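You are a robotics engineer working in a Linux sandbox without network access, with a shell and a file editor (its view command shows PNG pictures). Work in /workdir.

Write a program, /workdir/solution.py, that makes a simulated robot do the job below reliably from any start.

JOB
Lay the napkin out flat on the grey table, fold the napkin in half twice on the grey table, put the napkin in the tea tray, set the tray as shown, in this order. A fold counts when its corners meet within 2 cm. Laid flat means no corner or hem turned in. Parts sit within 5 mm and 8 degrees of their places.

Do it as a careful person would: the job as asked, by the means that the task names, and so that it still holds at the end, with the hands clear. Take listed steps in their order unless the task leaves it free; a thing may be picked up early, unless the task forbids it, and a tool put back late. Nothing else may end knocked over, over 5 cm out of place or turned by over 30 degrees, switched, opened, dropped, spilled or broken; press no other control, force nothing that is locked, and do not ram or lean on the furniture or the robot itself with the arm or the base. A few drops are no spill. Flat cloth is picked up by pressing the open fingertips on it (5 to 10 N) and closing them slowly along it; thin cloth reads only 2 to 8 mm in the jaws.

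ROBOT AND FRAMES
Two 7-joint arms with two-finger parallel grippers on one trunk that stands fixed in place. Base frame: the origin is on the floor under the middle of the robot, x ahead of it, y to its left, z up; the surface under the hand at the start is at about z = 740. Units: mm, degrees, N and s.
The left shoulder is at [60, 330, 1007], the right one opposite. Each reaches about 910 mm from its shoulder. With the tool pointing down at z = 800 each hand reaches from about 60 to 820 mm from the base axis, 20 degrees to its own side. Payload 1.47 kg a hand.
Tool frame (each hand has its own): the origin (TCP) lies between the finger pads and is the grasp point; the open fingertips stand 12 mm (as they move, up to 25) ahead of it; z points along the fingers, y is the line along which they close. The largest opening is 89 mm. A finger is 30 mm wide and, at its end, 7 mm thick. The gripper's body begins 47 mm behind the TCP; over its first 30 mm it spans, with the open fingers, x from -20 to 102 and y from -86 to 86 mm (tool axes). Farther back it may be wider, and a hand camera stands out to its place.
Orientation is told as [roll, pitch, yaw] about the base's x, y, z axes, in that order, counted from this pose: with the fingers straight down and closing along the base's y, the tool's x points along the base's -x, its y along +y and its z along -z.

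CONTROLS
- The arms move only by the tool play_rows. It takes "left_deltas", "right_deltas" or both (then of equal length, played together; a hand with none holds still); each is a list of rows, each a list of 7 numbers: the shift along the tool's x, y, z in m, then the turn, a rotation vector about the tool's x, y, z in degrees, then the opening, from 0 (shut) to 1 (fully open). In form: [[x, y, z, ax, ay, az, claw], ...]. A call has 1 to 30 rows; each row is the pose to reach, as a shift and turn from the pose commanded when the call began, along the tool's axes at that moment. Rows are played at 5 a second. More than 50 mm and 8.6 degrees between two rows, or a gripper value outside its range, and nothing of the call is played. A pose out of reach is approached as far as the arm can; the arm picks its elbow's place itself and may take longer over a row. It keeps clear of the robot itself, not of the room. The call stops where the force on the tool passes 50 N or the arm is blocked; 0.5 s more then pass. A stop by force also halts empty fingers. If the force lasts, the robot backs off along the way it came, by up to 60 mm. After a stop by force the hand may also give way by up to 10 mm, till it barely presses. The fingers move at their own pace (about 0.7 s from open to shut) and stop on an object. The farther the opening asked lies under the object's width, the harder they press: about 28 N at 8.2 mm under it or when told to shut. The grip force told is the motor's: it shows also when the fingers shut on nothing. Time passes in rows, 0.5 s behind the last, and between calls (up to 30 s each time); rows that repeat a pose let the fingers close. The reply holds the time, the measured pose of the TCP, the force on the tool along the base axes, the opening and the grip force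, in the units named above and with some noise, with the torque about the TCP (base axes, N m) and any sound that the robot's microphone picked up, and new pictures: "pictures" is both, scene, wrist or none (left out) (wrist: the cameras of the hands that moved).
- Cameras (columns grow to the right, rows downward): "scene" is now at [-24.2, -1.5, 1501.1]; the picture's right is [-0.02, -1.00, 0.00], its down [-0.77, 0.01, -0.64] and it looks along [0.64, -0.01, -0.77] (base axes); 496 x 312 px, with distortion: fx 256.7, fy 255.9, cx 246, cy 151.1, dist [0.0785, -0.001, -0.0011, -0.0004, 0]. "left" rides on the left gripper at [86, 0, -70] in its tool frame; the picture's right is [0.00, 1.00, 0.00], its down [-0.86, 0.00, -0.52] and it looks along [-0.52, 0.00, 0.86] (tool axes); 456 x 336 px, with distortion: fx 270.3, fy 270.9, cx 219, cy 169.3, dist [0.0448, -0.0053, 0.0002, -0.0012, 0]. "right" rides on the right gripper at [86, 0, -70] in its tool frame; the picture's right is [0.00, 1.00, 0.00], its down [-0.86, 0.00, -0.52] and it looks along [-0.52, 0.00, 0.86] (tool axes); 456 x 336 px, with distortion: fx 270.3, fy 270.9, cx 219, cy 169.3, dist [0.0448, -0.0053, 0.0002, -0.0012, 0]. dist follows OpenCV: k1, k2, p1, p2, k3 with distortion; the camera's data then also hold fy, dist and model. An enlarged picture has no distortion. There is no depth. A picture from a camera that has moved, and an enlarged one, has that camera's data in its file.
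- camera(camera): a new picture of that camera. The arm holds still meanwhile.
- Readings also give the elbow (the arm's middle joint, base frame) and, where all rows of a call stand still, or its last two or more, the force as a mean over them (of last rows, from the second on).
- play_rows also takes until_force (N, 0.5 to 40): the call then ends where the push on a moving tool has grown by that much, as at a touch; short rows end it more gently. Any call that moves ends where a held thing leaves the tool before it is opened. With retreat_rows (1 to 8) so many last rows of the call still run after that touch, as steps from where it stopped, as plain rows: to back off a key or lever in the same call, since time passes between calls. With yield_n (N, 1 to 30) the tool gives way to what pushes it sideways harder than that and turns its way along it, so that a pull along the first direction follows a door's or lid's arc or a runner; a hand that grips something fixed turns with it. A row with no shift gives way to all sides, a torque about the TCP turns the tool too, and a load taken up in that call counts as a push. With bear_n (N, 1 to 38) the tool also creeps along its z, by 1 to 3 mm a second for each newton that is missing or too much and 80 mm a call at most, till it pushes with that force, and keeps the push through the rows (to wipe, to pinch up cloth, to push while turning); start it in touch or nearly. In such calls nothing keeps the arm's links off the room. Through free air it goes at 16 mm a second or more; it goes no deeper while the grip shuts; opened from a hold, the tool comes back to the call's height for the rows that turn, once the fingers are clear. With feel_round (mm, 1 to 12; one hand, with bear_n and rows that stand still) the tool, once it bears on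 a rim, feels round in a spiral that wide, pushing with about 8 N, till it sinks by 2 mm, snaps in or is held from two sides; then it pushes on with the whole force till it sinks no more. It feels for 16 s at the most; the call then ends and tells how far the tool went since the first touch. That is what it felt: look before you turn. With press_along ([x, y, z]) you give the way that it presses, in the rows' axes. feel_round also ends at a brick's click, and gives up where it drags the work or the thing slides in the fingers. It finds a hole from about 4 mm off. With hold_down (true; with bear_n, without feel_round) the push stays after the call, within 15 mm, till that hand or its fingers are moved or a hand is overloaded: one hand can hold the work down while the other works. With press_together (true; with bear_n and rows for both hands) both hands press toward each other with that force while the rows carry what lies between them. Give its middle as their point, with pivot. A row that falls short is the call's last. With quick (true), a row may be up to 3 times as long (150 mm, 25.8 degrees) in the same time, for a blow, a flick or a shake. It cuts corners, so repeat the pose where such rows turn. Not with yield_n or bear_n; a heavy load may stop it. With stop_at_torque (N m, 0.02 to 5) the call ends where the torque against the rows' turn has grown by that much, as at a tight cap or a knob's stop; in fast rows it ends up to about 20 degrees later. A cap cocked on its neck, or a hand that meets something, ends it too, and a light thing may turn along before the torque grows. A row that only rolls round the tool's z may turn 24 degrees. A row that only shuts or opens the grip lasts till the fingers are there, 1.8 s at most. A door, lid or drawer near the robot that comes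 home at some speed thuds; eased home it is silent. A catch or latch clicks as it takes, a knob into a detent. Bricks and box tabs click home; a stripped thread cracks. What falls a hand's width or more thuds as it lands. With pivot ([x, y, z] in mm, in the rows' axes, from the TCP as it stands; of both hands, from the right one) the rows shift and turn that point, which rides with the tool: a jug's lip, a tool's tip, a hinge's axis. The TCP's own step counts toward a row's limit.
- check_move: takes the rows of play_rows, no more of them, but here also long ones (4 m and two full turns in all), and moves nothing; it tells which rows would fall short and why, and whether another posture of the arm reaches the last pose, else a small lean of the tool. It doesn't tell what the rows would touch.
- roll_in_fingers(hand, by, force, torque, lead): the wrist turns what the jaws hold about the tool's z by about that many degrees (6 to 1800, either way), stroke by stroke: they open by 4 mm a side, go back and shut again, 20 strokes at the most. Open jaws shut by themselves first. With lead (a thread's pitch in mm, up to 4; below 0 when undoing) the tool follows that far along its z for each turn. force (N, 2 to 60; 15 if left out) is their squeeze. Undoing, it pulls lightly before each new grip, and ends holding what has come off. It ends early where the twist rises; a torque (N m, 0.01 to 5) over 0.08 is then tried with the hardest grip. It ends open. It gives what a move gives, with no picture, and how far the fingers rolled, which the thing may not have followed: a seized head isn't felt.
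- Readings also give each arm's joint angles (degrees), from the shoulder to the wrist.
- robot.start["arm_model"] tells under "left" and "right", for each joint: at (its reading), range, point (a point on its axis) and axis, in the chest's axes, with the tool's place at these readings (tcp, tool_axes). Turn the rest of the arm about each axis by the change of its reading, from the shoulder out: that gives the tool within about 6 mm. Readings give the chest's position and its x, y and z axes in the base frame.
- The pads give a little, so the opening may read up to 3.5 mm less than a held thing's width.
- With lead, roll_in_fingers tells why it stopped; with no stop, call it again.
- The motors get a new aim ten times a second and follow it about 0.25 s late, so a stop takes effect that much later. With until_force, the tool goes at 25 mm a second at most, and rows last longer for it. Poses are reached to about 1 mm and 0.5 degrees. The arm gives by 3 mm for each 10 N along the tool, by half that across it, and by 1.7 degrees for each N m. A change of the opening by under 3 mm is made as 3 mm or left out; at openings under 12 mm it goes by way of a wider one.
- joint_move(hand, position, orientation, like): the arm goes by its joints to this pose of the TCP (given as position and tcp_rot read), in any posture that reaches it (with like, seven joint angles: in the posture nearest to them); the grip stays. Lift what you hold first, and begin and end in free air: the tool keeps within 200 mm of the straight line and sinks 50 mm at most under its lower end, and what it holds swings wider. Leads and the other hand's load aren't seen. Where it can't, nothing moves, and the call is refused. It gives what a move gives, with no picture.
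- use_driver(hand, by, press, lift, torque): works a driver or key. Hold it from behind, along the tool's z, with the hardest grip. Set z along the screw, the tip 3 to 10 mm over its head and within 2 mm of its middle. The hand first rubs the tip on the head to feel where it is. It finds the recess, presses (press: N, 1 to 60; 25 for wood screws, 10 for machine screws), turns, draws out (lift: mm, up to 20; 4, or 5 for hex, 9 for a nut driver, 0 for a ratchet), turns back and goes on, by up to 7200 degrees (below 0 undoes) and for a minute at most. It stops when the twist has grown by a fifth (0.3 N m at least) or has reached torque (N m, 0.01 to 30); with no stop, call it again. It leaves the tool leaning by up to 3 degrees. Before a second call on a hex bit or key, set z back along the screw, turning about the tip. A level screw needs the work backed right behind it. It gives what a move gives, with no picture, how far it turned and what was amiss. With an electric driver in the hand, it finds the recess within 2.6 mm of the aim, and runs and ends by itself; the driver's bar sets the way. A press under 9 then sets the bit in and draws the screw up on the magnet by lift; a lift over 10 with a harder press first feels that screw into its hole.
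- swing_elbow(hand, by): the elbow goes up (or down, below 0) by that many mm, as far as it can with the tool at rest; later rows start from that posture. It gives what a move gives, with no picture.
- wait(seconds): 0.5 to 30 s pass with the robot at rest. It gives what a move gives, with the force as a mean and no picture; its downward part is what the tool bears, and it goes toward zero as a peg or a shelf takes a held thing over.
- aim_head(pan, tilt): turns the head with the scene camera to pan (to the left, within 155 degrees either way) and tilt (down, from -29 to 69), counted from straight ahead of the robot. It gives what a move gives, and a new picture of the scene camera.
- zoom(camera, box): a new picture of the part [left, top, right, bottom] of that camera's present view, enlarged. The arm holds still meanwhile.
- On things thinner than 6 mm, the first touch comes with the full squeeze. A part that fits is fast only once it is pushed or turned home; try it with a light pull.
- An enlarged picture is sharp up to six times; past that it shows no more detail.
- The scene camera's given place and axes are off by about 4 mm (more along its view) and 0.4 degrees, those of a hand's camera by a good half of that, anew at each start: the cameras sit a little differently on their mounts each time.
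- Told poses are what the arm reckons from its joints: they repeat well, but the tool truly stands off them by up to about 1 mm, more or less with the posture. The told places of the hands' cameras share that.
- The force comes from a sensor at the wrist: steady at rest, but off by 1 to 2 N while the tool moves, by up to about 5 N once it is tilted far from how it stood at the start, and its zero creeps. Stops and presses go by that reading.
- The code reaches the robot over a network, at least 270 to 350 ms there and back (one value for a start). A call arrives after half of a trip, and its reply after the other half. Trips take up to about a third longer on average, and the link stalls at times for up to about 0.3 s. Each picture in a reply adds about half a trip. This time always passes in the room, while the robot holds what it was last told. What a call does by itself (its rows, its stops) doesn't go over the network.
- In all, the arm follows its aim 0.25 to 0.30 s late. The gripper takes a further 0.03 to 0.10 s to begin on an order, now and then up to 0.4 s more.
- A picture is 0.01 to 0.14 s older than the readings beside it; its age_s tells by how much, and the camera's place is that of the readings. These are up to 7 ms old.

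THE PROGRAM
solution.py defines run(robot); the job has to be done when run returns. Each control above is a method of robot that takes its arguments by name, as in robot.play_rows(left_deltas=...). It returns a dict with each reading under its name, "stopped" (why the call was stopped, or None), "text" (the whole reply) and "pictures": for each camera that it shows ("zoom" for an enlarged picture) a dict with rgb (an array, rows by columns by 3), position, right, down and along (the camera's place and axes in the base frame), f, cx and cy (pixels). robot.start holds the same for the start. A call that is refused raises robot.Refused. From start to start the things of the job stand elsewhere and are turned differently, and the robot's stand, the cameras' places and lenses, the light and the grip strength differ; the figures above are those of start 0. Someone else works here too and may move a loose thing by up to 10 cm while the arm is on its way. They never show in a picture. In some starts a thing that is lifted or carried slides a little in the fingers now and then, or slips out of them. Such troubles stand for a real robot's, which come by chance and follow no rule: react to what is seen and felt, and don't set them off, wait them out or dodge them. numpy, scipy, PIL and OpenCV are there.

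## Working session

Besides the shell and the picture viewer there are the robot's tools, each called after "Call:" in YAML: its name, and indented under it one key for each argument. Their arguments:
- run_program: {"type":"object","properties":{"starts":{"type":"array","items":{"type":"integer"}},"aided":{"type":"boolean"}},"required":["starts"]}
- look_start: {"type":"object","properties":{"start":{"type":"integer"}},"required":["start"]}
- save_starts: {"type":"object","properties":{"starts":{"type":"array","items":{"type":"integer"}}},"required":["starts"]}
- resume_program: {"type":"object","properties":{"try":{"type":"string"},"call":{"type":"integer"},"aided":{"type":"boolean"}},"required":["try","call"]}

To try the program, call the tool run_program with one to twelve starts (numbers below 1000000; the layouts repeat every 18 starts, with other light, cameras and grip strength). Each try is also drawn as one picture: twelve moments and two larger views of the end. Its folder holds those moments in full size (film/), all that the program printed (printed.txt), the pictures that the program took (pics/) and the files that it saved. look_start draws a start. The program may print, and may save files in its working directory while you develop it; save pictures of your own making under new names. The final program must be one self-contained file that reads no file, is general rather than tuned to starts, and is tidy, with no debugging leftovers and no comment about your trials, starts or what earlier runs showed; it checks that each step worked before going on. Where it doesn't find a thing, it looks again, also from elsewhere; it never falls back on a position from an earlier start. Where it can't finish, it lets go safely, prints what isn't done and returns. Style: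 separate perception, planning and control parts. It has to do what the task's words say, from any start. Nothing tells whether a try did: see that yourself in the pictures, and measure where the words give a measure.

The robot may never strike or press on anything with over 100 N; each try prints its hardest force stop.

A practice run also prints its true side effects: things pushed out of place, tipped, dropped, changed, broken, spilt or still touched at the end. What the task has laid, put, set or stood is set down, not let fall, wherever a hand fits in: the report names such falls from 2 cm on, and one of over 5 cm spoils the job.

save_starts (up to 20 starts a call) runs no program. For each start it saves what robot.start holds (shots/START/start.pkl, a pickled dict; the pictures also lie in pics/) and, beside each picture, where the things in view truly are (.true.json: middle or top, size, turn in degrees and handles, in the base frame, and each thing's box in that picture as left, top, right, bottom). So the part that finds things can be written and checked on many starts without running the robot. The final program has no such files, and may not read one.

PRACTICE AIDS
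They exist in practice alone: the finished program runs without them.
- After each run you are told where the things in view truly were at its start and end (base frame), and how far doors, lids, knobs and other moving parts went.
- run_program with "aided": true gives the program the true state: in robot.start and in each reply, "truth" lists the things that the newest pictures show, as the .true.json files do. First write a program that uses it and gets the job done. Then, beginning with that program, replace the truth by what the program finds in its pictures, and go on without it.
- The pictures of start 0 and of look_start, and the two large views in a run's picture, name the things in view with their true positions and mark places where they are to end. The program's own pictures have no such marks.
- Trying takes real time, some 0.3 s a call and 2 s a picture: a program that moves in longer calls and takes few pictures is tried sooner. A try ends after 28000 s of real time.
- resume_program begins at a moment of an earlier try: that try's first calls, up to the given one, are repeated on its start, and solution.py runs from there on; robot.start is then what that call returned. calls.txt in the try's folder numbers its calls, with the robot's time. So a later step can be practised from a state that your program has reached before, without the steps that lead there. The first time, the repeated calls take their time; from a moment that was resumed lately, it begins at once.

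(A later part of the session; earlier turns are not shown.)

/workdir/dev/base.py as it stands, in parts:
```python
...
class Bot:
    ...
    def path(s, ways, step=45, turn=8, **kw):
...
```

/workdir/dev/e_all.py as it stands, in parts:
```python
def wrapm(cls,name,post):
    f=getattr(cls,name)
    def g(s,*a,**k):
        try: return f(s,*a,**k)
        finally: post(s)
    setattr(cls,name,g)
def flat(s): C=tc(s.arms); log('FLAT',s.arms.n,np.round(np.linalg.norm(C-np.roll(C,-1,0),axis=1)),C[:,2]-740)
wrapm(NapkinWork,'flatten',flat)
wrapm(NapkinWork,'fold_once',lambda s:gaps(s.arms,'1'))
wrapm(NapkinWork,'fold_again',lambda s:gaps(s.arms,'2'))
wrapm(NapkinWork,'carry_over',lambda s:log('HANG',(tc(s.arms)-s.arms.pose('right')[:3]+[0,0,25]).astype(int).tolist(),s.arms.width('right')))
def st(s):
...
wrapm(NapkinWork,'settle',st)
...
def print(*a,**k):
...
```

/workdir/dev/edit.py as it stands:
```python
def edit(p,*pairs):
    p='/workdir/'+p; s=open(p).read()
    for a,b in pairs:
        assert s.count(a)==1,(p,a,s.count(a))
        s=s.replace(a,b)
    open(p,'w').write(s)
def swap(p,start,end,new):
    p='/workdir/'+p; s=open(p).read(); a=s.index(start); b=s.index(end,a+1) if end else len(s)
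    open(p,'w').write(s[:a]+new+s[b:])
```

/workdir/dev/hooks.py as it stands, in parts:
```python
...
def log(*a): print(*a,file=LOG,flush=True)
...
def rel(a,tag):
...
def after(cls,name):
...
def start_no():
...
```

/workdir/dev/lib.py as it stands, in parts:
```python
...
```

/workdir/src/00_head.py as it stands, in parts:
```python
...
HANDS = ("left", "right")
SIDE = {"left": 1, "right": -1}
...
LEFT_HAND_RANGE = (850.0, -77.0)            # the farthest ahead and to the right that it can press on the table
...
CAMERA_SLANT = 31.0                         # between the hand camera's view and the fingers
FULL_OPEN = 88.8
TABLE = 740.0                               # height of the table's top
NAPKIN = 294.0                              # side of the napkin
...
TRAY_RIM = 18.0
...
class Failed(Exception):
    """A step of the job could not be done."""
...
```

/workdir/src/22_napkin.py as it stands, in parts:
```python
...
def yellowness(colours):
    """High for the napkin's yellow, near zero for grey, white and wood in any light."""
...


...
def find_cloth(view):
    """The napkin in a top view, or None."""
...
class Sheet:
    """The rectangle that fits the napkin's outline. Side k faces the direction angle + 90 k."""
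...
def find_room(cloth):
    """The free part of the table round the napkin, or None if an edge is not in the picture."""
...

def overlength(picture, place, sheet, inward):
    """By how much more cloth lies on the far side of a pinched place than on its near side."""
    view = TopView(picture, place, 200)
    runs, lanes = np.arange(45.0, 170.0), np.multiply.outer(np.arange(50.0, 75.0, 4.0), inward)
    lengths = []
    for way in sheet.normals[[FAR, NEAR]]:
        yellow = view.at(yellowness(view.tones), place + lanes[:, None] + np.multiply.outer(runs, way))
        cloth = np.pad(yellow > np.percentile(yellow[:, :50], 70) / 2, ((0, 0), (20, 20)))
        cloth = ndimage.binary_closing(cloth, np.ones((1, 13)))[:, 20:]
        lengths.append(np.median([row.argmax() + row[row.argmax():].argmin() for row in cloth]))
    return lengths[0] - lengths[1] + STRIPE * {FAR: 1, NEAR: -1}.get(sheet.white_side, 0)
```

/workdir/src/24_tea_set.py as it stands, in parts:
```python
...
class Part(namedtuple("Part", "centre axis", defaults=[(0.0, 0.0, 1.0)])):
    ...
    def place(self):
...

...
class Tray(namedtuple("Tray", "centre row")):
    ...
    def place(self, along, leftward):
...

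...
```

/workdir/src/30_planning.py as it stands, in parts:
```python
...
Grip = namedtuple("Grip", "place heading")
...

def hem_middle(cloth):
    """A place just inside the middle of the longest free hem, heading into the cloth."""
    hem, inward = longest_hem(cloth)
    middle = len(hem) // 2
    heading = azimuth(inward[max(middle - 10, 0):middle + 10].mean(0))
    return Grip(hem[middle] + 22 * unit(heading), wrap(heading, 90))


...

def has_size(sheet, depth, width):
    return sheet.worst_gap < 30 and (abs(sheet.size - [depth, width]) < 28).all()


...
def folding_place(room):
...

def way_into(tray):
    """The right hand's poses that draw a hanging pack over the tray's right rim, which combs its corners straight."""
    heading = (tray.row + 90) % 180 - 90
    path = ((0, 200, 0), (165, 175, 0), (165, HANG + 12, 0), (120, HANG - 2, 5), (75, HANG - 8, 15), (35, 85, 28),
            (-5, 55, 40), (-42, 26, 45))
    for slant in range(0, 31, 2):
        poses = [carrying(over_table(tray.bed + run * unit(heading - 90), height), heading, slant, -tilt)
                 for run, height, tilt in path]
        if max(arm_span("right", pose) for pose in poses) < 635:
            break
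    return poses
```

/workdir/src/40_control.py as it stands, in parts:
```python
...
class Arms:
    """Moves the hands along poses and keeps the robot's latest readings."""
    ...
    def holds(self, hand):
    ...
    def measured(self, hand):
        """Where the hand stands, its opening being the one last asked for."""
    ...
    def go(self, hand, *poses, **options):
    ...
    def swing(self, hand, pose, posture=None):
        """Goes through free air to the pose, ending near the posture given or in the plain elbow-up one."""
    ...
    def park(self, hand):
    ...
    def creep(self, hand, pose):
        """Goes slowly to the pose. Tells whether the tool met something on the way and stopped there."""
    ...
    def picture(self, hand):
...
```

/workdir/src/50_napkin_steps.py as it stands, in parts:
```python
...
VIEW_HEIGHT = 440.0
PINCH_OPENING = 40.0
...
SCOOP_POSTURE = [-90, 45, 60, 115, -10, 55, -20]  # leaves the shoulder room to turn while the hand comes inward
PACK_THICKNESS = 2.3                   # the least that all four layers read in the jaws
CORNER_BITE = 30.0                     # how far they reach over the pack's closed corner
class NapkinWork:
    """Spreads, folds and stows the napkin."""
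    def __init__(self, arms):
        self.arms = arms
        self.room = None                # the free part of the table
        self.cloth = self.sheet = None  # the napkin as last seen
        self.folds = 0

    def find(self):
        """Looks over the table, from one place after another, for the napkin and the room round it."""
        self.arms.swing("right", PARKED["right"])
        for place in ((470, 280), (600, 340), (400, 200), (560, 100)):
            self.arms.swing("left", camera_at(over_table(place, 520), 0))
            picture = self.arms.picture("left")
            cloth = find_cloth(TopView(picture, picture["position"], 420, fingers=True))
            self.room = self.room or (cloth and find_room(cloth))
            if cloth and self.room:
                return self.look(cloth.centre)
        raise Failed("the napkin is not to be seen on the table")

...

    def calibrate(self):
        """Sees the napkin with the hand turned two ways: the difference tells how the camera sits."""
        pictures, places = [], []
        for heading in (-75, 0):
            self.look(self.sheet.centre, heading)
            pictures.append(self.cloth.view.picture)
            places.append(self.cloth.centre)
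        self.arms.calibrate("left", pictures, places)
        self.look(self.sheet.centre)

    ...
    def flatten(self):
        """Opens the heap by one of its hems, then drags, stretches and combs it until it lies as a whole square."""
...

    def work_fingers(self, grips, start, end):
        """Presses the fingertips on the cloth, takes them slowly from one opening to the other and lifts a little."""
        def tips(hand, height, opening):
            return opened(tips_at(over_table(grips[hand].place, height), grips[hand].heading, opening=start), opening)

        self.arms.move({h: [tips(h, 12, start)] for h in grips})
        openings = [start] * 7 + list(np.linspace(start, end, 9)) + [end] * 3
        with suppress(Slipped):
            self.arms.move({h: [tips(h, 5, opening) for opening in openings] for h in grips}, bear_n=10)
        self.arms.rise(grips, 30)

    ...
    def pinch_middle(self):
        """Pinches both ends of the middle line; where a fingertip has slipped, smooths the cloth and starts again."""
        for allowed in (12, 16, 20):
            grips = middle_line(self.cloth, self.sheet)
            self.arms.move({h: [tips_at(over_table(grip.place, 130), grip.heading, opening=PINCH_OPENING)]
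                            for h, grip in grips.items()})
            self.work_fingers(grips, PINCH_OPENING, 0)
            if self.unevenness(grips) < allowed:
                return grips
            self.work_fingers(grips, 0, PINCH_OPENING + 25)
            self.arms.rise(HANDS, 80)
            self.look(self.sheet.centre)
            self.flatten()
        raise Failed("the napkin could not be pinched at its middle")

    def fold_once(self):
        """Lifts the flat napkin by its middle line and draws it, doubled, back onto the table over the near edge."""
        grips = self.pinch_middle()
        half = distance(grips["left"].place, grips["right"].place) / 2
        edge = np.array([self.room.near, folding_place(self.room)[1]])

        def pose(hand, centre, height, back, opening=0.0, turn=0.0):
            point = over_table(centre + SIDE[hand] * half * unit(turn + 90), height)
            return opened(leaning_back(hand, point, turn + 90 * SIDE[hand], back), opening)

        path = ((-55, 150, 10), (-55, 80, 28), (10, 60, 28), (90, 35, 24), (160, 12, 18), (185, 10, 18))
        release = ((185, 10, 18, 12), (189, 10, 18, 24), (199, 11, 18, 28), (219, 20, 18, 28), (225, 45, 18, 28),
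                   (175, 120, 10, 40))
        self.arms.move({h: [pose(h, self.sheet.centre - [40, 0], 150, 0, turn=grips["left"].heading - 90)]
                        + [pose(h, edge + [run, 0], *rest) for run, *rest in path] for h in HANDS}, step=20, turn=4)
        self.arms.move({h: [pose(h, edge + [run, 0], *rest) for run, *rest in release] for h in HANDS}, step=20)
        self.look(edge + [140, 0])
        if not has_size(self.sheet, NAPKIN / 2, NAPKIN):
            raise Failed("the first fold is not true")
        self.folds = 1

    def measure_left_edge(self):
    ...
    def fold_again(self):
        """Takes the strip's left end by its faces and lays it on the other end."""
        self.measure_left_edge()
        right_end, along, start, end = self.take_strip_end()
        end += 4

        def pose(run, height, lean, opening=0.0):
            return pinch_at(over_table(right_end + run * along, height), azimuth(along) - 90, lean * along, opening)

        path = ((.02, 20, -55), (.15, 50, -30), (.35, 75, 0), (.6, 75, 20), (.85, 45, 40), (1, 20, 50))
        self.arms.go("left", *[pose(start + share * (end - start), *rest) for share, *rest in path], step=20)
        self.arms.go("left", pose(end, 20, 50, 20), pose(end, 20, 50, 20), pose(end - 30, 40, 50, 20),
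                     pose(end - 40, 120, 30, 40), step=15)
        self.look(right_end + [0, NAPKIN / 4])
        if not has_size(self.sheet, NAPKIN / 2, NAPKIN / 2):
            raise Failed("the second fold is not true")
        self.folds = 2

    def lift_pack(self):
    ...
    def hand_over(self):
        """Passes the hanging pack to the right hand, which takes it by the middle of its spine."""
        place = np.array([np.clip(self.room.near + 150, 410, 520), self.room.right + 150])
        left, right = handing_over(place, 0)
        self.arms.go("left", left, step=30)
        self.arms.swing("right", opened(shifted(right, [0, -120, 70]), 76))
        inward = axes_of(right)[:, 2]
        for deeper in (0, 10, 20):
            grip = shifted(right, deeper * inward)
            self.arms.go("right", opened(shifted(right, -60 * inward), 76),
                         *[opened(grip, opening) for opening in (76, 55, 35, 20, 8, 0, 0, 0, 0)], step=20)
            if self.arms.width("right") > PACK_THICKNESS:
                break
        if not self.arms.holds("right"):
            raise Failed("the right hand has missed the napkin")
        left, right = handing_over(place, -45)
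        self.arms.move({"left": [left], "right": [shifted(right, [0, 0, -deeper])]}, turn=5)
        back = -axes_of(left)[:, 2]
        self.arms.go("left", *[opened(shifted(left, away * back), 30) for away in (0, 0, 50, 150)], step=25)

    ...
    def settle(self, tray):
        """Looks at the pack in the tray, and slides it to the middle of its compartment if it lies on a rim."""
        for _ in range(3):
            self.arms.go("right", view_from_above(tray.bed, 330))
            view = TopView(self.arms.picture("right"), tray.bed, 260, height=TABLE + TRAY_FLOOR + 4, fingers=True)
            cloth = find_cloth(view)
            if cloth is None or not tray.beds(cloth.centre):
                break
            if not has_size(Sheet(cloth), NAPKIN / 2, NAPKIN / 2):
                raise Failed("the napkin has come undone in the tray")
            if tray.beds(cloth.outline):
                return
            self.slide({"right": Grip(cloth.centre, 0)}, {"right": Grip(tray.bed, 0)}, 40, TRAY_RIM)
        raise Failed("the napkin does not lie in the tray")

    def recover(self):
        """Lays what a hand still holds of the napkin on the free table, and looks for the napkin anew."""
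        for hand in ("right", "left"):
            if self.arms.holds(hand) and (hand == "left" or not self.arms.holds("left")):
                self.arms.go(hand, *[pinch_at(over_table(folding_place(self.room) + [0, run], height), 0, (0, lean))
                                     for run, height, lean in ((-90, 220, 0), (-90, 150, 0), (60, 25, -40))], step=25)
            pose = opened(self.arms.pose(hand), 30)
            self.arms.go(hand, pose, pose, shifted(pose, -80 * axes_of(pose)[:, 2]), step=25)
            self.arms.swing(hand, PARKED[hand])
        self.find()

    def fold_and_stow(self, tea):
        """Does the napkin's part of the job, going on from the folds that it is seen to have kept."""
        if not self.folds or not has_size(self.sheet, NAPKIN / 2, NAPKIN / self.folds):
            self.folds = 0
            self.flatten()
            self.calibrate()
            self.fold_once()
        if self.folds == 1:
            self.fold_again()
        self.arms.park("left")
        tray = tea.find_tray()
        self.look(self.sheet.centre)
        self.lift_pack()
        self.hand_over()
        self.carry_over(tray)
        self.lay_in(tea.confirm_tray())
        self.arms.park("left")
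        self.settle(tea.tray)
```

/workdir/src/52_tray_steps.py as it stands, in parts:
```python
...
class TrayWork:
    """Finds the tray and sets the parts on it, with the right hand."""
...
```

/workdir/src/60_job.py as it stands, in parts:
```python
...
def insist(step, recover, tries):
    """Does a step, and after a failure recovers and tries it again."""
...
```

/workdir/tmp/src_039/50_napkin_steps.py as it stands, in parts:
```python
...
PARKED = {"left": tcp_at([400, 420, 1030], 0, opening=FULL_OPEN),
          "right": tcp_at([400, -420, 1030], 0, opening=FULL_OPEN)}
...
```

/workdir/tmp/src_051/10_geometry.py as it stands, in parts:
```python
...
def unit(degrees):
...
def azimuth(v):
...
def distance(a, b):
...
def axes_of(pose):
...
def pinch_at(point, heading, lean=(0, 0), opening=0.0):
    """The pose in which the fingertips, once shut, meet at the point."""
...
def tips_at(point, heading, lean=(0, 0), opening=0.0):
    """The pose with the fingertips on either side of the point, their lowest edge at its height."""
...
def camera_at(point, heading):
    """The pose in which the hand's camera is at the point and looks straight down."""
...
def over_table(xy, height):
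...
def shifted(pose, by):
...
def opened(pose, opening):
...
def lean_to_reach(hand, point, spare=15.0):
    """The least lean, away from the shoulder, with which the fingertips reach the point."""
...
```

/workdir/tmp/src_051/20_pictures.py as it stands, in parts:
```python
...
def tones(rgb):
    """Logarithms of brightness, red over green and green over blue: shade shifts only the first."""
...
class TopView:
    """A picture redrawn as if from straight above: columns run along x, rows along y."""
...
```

View /workdir/tmp/a.png

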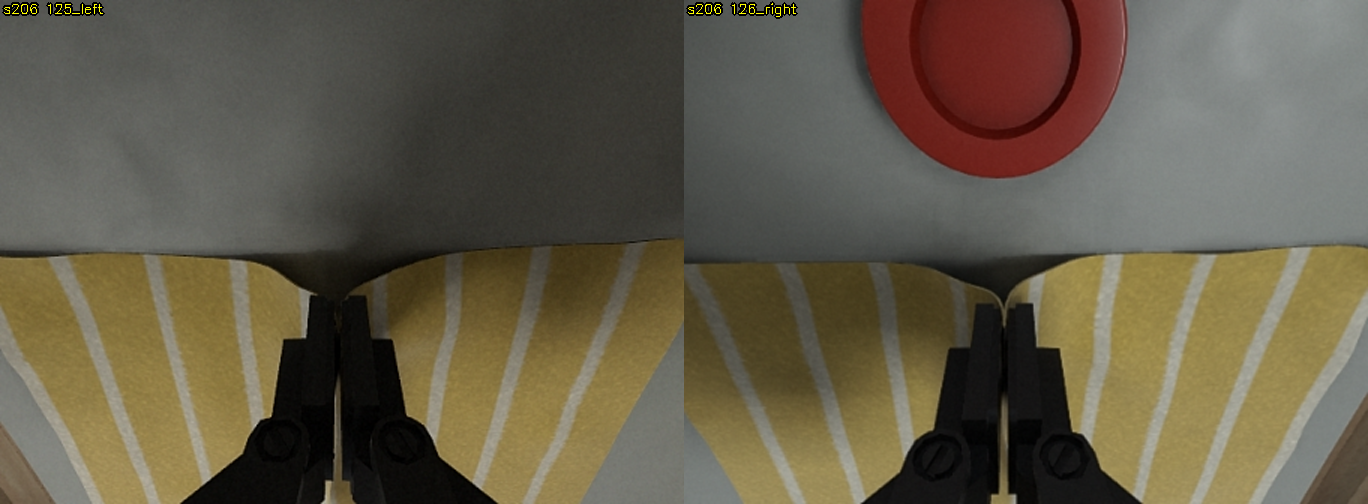

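```bash
cd /workdir && cat > tmp/t_asym.py <<'E'
exec(open('/workdir/dev/lib.py').read())
import re
from types import SimpleNamespace as NS
def mid(p):
    rows=p['rgb'][225:250].astype(float); c0=int(p['cx'])-60
    g=tones(rows[:,c0:c0+121])
    dark=(rows[:,c0:c0+121].max(2)<np.percentile(rows[...,0],70)*0.0+70)&(yellowness(g)<0.15)
    return (np.nonzero(dark)[1].mean()+c0-p['cx'])/p['f']*97
out=[]
for d in sorted(glob.glob('/workdir/runs/04[5-9]*')+glob.glob('/workdir/runs/05*')):
    if not os.path.exists(d+'/log.txt'): continue
    ws=None
    for l in open(d+'/log.txt'):
        if l.startswith('sheet'): ws=int(l.split()[-1])
        m=re.match(r'ASYM (\d+) true \[(.*?)\] seen \[(.*?)\]',l)
        if m and m[3]:
            n=int(m[1]); T=[float(x) for x in m[2].split()]; S=[float(x) for x in m[3].split(',')]
            for k,h in enumerate(HANDS):
                f=f'{d}/pic_{n-1+k:03d}.pkl'
                if not os.path.exists(f): continue
                p=pickle.load(open(f,'rb'))['pic']; p={**p,**{q:np.array(p[q],float) for q in('position','right','down','along')}}
                hd=-p['along'][:2]/np.linalg.norm(p['along'][:2]); place=p['position'][:2]-86*hd
                ang=azimuth(hd)-90*SIDE[h]; sh=NS(normals=np.array([unit(ang+90*j) for j in range(4)]),white_side=ws)
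                a=overlength(p,place,sh,-hd); dl=mid(p)
                b=overlength({**p,'position':p['position']-dl*p['right']},place,sh,-hd)
                out.append((k,ws,T[k],S[k],a,dl,b)); print(d[-12:],h[0],ws,np.array(out[-1][2:])) if abs(b-T[k])>6 or abs(T[k])>8 else 0
o=np.array(out)
for k in (0,1):
    q=o[o[:,0]==k]; print(k,len(q),[(round((q[:,j]-q[:,2]).mean(),1),round((q[:,j]-q[:,2]).std(),1)) for j in (3,4,6)],q[:,5].mean(),q[:,5].std())
    for w in range(4):
        r=q[q[:,1]==w]
        if len(r): print('  ws',w,len(r),round((r[:,6]-r[:,2]).mean(),1),round((r[:,6]-r[:,2]).std(),1))
E
python3 tmp/t_asym.py
```

```text
045_start120 l None [-25.  -15.  -11.    1.3 -13. ]
048_start161 l 2 [16.   8.   6.   0.2  6. ]
051_start177 r 2 [ 6.  -5.  -7.   1.6 -3. ]
057_start195 r 2 [ 7. -4. -3.  1. -1.]
0 44 [(np.float64(0.4), np.float64(4.3)), (np.float64(0.5), np.float64(4.6)), (np.float64(0.4), np.float64(3.3))] 0.01605025685120052 1.3244880624425819
  ws 2 43 0.1 2.9
1 44 [(np.float64(2.9), np.float64(6.3)), (np.float64(1.8), np.float64(5.7)), (np.float64(0.3), np.float64(3.5))] -0.7530849608360998 1.8403167683257997
  ws 2 43 0.3 3.6
```

```bash
cd /workdir && cp -r src tmp/src_059 && cat > tmp/ed.py <<'E'
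exec(open('/workdir/dev/edit.py').read())
edit('src/22_napkin.py',
('''def overlength(picture, place, sheet, inward):
    """By how much more cloth lies on the far side of a pinched place than on its near side."""
    view = TopView(picture, place, 200)
''','''def centred(picture):
    """A hand's picture with its camera's place corrected: the shut fingers stand straight ahead of that place."""
    row, first = int(picture["cy"] + 0.25 * picture["f"]), int(picture["cx"]) - 60
    band = tones(picture["rgb"][row - 12:row + 13, first:first + 121])
    black = (band[..., 0] < np.percentile(band[..., 0], 80) - 0.6) & (yellowness(band) < 0.15)
    column = first + np.nonzero(black)[1].mean() if black.any() else picture["cx"]
    aside = FINGER_DEPTH * (column - picture["cx"]) / picture["f"]
    return {**picture, "position": picture["position"] - aside * np.array(picture["right"])}


def overlength(picture, place, sheet, inward):
    """By how much more cloth lies on the far side of a pinched place than on its near side."""
    view = TopView(centred(picture), place, 200)
'''))
edit('src/00_head.py',
('''FULL_OPEN = 88.8
''','''FINGER_DEPTH = 97.0                         # how far ahead of that camera the fingers are
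FULL_OPEN = 88.8
'''))
E
python3 tmp/ed.py && sed -i "s/b=overlength({\*\*p,'position':p\['position'\]-dl\*p\['right'\]},place,sh,-hd)/b=a; dl-=(p['position']-centred(p)['position'])@p['right']/" tmp/t_asym.py && python3 tmp/t_asym.py; grep -E "^(ASYM|GAPS)" runs/048_start161/log.txt runs/045_start120/log.txt | cut -c1-150
```

```text
045_start120 l None [-25. -15. -13.  -0. -13.]
048_start161 l 2 [16.  8.  6. -0.  6.]
051_start177 r 2 [ 6. -5. -3.  0. -3.]
057_start195 r 2 [ 7. -4. -2.  0. -2.]
0 44 [(np.float64(0.4), np.float64(4.3)), (np.float64(0.3), np.float64(3.3)), (np.float64(0.3), np.float64(3.3))] -0.039668892556209506 0.043149846428709955
  ws 2 43 0.0 2.8
1 44 [(np.float64(2.9), np.float64(6.3)), (np.float64(0.2), np.float64(3.6)), (np.float64(0.2), np.float64(3.6))] 0.0319730623589109 0.02884175668361539
  ws 2 43 0.2 3.6
runs/048_start161/log.txt:ASYM 121 true [16. -2.] seen [8, -4] w 1.9 1.9
runs/048_start161/log.txt:ASYM 135 true [2. 1.] seen [6, -2] w 1.9 1.9
runs/048_start161/log.txt:GAPS1 [4.1 5.1] [[1, 4, 0], [0, 5, 1]]
runs/048_start161/log.txt:GAPS2 16.8 [[5, -3, 15], [3, 1, 16], [0, 0, 0], [-1, 4, 1]]
runs/048_start161/log.txt:GAPS3 30.4 [[9, 22, 19], [10, 19, 20], [11, 14, 6], [0, 0, 0]]
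runs/045_start120/log.txt:ASYM 6 true [-25.   4.] seen [-15, -2] w 1.8 2.1
```

```bash
cd /workdir && cat > tmp/ed.py <<'E'
exec(open('/workdir/dev/edit.py').read())
p='src/30_planning.py'
edit(p,('''def has_size(sheet, depth, width):
    return sheet.worst_gap < 30 and (abs(sheet.size - [depth, width]) < 28).all()
''','''def is_folded(sheet, folds, slack=17.0):
    """Whether the napkin has the outline that so many true folds give."""
    return sheet.worst_gap < slack + 3 and (abs(sheet.size - [NAPKIN / 2, NAPKIN / folds]) < slack).all()
'''),
('''def hem_middle(cloth):''','''def hand_for(place):
    return "left" if place[1] > LEFT_HAND_RANGE[1] else "right"


def hem_middle(cloth):'''),
('''def way_into(tray):''','''def trailing(hand, place, room):
    """The poses that lift the napkin from a place, clear of everything, and trail it out on the free table."""
    points = [over_table(place, 390)] + [over_table(folding_place(room) + [0, run * SIDE[hand] - 25], height)
                                         for run, height in ((-85, 390), (-65, 160), (85, 25))]
    return [pinch_at(point, 0, lean_to_reach(hand, point)) for point in points]


def way_into(tray):'''))
p='src/50_napkin_steps.py'
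edit(p,('PACK_THICKNESS = 2.3  ','PACK_THICKNESS = 2.15 '),
('for deeper in (0, 10, 20):','for deeper in (0, 10):'),
('for allowed in (12, 16, 20):','for allowed in (11, 14, 20):'),
('''        self.folds = 0

    def find''','''        self.folds = 0                  # made or begun

    def find'''),
('''        grips = self.pinch_middle()
''','''        grips = self.pinch_middle()
        self.folds = 1
'''),
('''        if not has_size(self.sheet, NAPKIN / 2, NAPKIN):
            raise Failed("the first fold is not true")
        self.folds = 1
''','''        if not is_folded(self.sheet, 1):
            raise Failed("the first fold is not true")
'''),
('''        end += 4
''','''        end += 4
        self.folds = 2
'''),
('''        if not has_size(self.sheet, NAPKIN / 2, NAPKIN / 2):
            raise Failed("the second fold is not true")
        self.folds = 2
''','''        if not is_folded(self.sheet, 2):
            raise Failed("the second fold is not true")
'''),
('if not has_size(Sheet(cloth), NAPKIN / 2, NAPKIN / 2):','if not is_folded(Sheet(cloth), 2, 24):'),
('''    def work_fingers(self, grips, start, end):''','''    def work_fingers(self, grips, start, end, level=0.0):'''),
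('''            return opened(tips_at(over_table(grips[hand].place, height), grips[hand].heading, opening=start), opening)
''','''            point = over_table(grips[hand].place, level + height)
            return opened(tips_at(point, grips[hand].heading, opening=start), opening)
'''))
swap(p,'    def find(self):','    def calibrate(self):','''    def view_from(self, place, height, heading=0.0):
        """The napkin as a hand's camera sees it from over the place, or None."""
        hand = hand_for(place)
        self.arms.park("right" if hand == "left" else "left")
        self.arms.swing(hand, camera_at(over_table(place, height), heading))
        picture = self.arms.picture(hand)
        return find_cloth(TopView(picture, picture["position"], height - 70, fingers=True))

    def find(self):
        """Looks over the table, from one place after another, for the napkin and the room round it."""
        self.arms.swing("right", PARKED["right"])
        for place in ((470, 280), (600, 340), (400, 200), (560, 100), (560, -250), (560, -500)):
            cloth = self.view_from(place, 520)
            self.room = self.room or (cloth and find_room(cloth))
            if cloth and self.room:
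                return self.look(cloth.centre)
        raise Failed("the napkin is not to be seen on the table")

    def look(self, centre, heading=0.0):
        """Looks down on the napkin, which is expected to have its middle at that place."""
        for _ in range(3):
            self.cloth = self.view_from(centre - 55 * unit(heading), VIEW_HEIGHT, heading)
            if self.cloth is None or self.cloth.whole or distance(self.cloth.centre, centre) < 15:
                break
            centre = self.cloth.centre
        if self.cloth is None:
            raise Failed("the napkin is not where it was expected")
        self.sheet = Sheet(self.cloth)

''')
swap(p,'    def recover(self):','        if self.folds == 1:','''    def recover(self):
        """Lays what a hand still holds of the napkin on the free table, and looks for the napkin anew."""
        for hand in ("right", "left"):
            if self.arms.holds(hand) and (hand == "left" or not self.arms.holds("left")):
                with suppress(Slipped):
                    self.arms.go(hand, *trailing(hand, self.arms.pose(hand), self.room), step=25)
            pose = opened(self.arms.pose(hand), 30)
            self.arms.go(hand, pose, pose, shifted(pose, -80 * axes_of(pose)[:, 2]), step=25)
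            self.arms.swing(hand, PARKED[hand])
        self.find()

    def shake_out(self):
        """Lifts the napkin by its top layer, wherever it lies, so that it falls open, and lays it on the free table."""
        hand = hand_for(self.cloth.centre)
        grip = Grip(self.cloth.centre, 90 * SIDE[hand])
        above, down = (tips_at(over_table(grip.place, z), grip.heading, opening=PINCH_OPENING) for z in (110, 0))
        self.arms.go(hand, above)
        self.arms.creep(hand, down)
        level = self.arms.measured(hand)[2] - down[2]
        if level > TRAY_RIM + 10:
            raise Failed("the napkin lies on top of the tea things")
        self.work_fingers({hand: grip}, PINCH_OPENING, 0, level)
        if not self.arms.holds(hand):
            raise Failed("the napkin could not be pinched up")
        self.folds = 0
        self.recover()

    def fold_and_stow(self, tea):
        """Does the napkin's part of the job, going on from the folds that it is seen to have kept."""
        while self.cloth.centre[1] < self.room.right or self.folds and not is_folded(self.sheet, self.folds):
            self.shake_out()
        if self.folds == 0:
            self.flatten()
            self.calibrate()
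            self.fold_once()
''')
edit(p,("        while self.cloth.centre[1] < self.room.right or","        if self.cloth.centre[1] < self.room.right or"))
E
python3 tmp/ed.py && grep -n "has_size" src/*.py; cat > tmp/t_tray.py <<'E'
exec(open('/workdir/dev/lib.py').read())
for d in sorted(glob.glob('/workdir/runs/057*')):
    f=sorted(glob.glob(d+'/look_*.pkl'))[-1]; D=pickle.load(open(f,'rb')); p=D['pic']
    c=find_cloth(TopView(p,p['position'],260,height=749,fingers=True))
    if c: s=Sheet(c); print(d[-3:],s.size,round(s.worst_gap,1),end='; ')
E
python3 tmp/t_tray.py
```

```text
180 [150.5 149.2] 4.0; 181 [149.3 146.3] 6.0; 183 [155.8 155.8] 8.8; 185 [150.5 152.6] 5.3; 187 [162.9 152.2] 8.1; 188 [148.5 153.4] 4.2; 189 [151.5 153.7] 4.3; 190 [150.8 153.3] 7.4; 191 [155.5 150.9] 6.4; 193 [153.  153.9] 6.7; 195 [155.4 154.6] 4.6; 197 [152.5 151.6] 5.6; 
```

```bash
cd /workdir && sed -i 's/TopView(picture, picture\["position"\], height - 70, fingers=True)/TopView(picture, picture["position"], 420, fingers=True)/' src/50_napkin_steps.py && cat dev/e_all.py | head -3; cat > dev/e1.py <<'E'
MODE=[0,1,2,3,4,1,2,1,2,0,4,5][start_no()%12]
FIRED=[]
def inject(name,bad=False):
    f=getattr(NapkinWork,name)
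    def g(s,*a,**k):
        r=f(s,*a,**k)
        if not FIRED:
            FIRED.append(1)
            if bad: s.folds=3
            raise Failed('injected after '+name)
        return r
    setattr(NapkinWork,name,g)
inject(*[('fold_once',1),('fold_again',1),('settle',0),('lift_pack',0),('carry_over',0),('pinch_middle',0)][MODE])
for m in ('shake_out','recover'): after(NapkinWork,m)
_wf=NapkinWork.work_fingers
def wf(s,*a):
    _wf(s,*a); rel(s.arms,'fingers')
NapkinWork.work_fingers=wf
@guarded
def run(robot):
    arms=Arms(robot); napkin=NapkinWork(arms); napkin.find(); tea=TrayWork(arms,napkin.room)
    insist(partial(napkin.fold_and_stow, tea), napkin.recover, 3)
    print('done',MODE)
E
bash dev/mk.sh
```

```text
def wrapm(cls,name,post):
    f=getattr(cls,name)
    def g(s,*a,**k):
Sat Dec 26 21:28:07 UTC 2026
```

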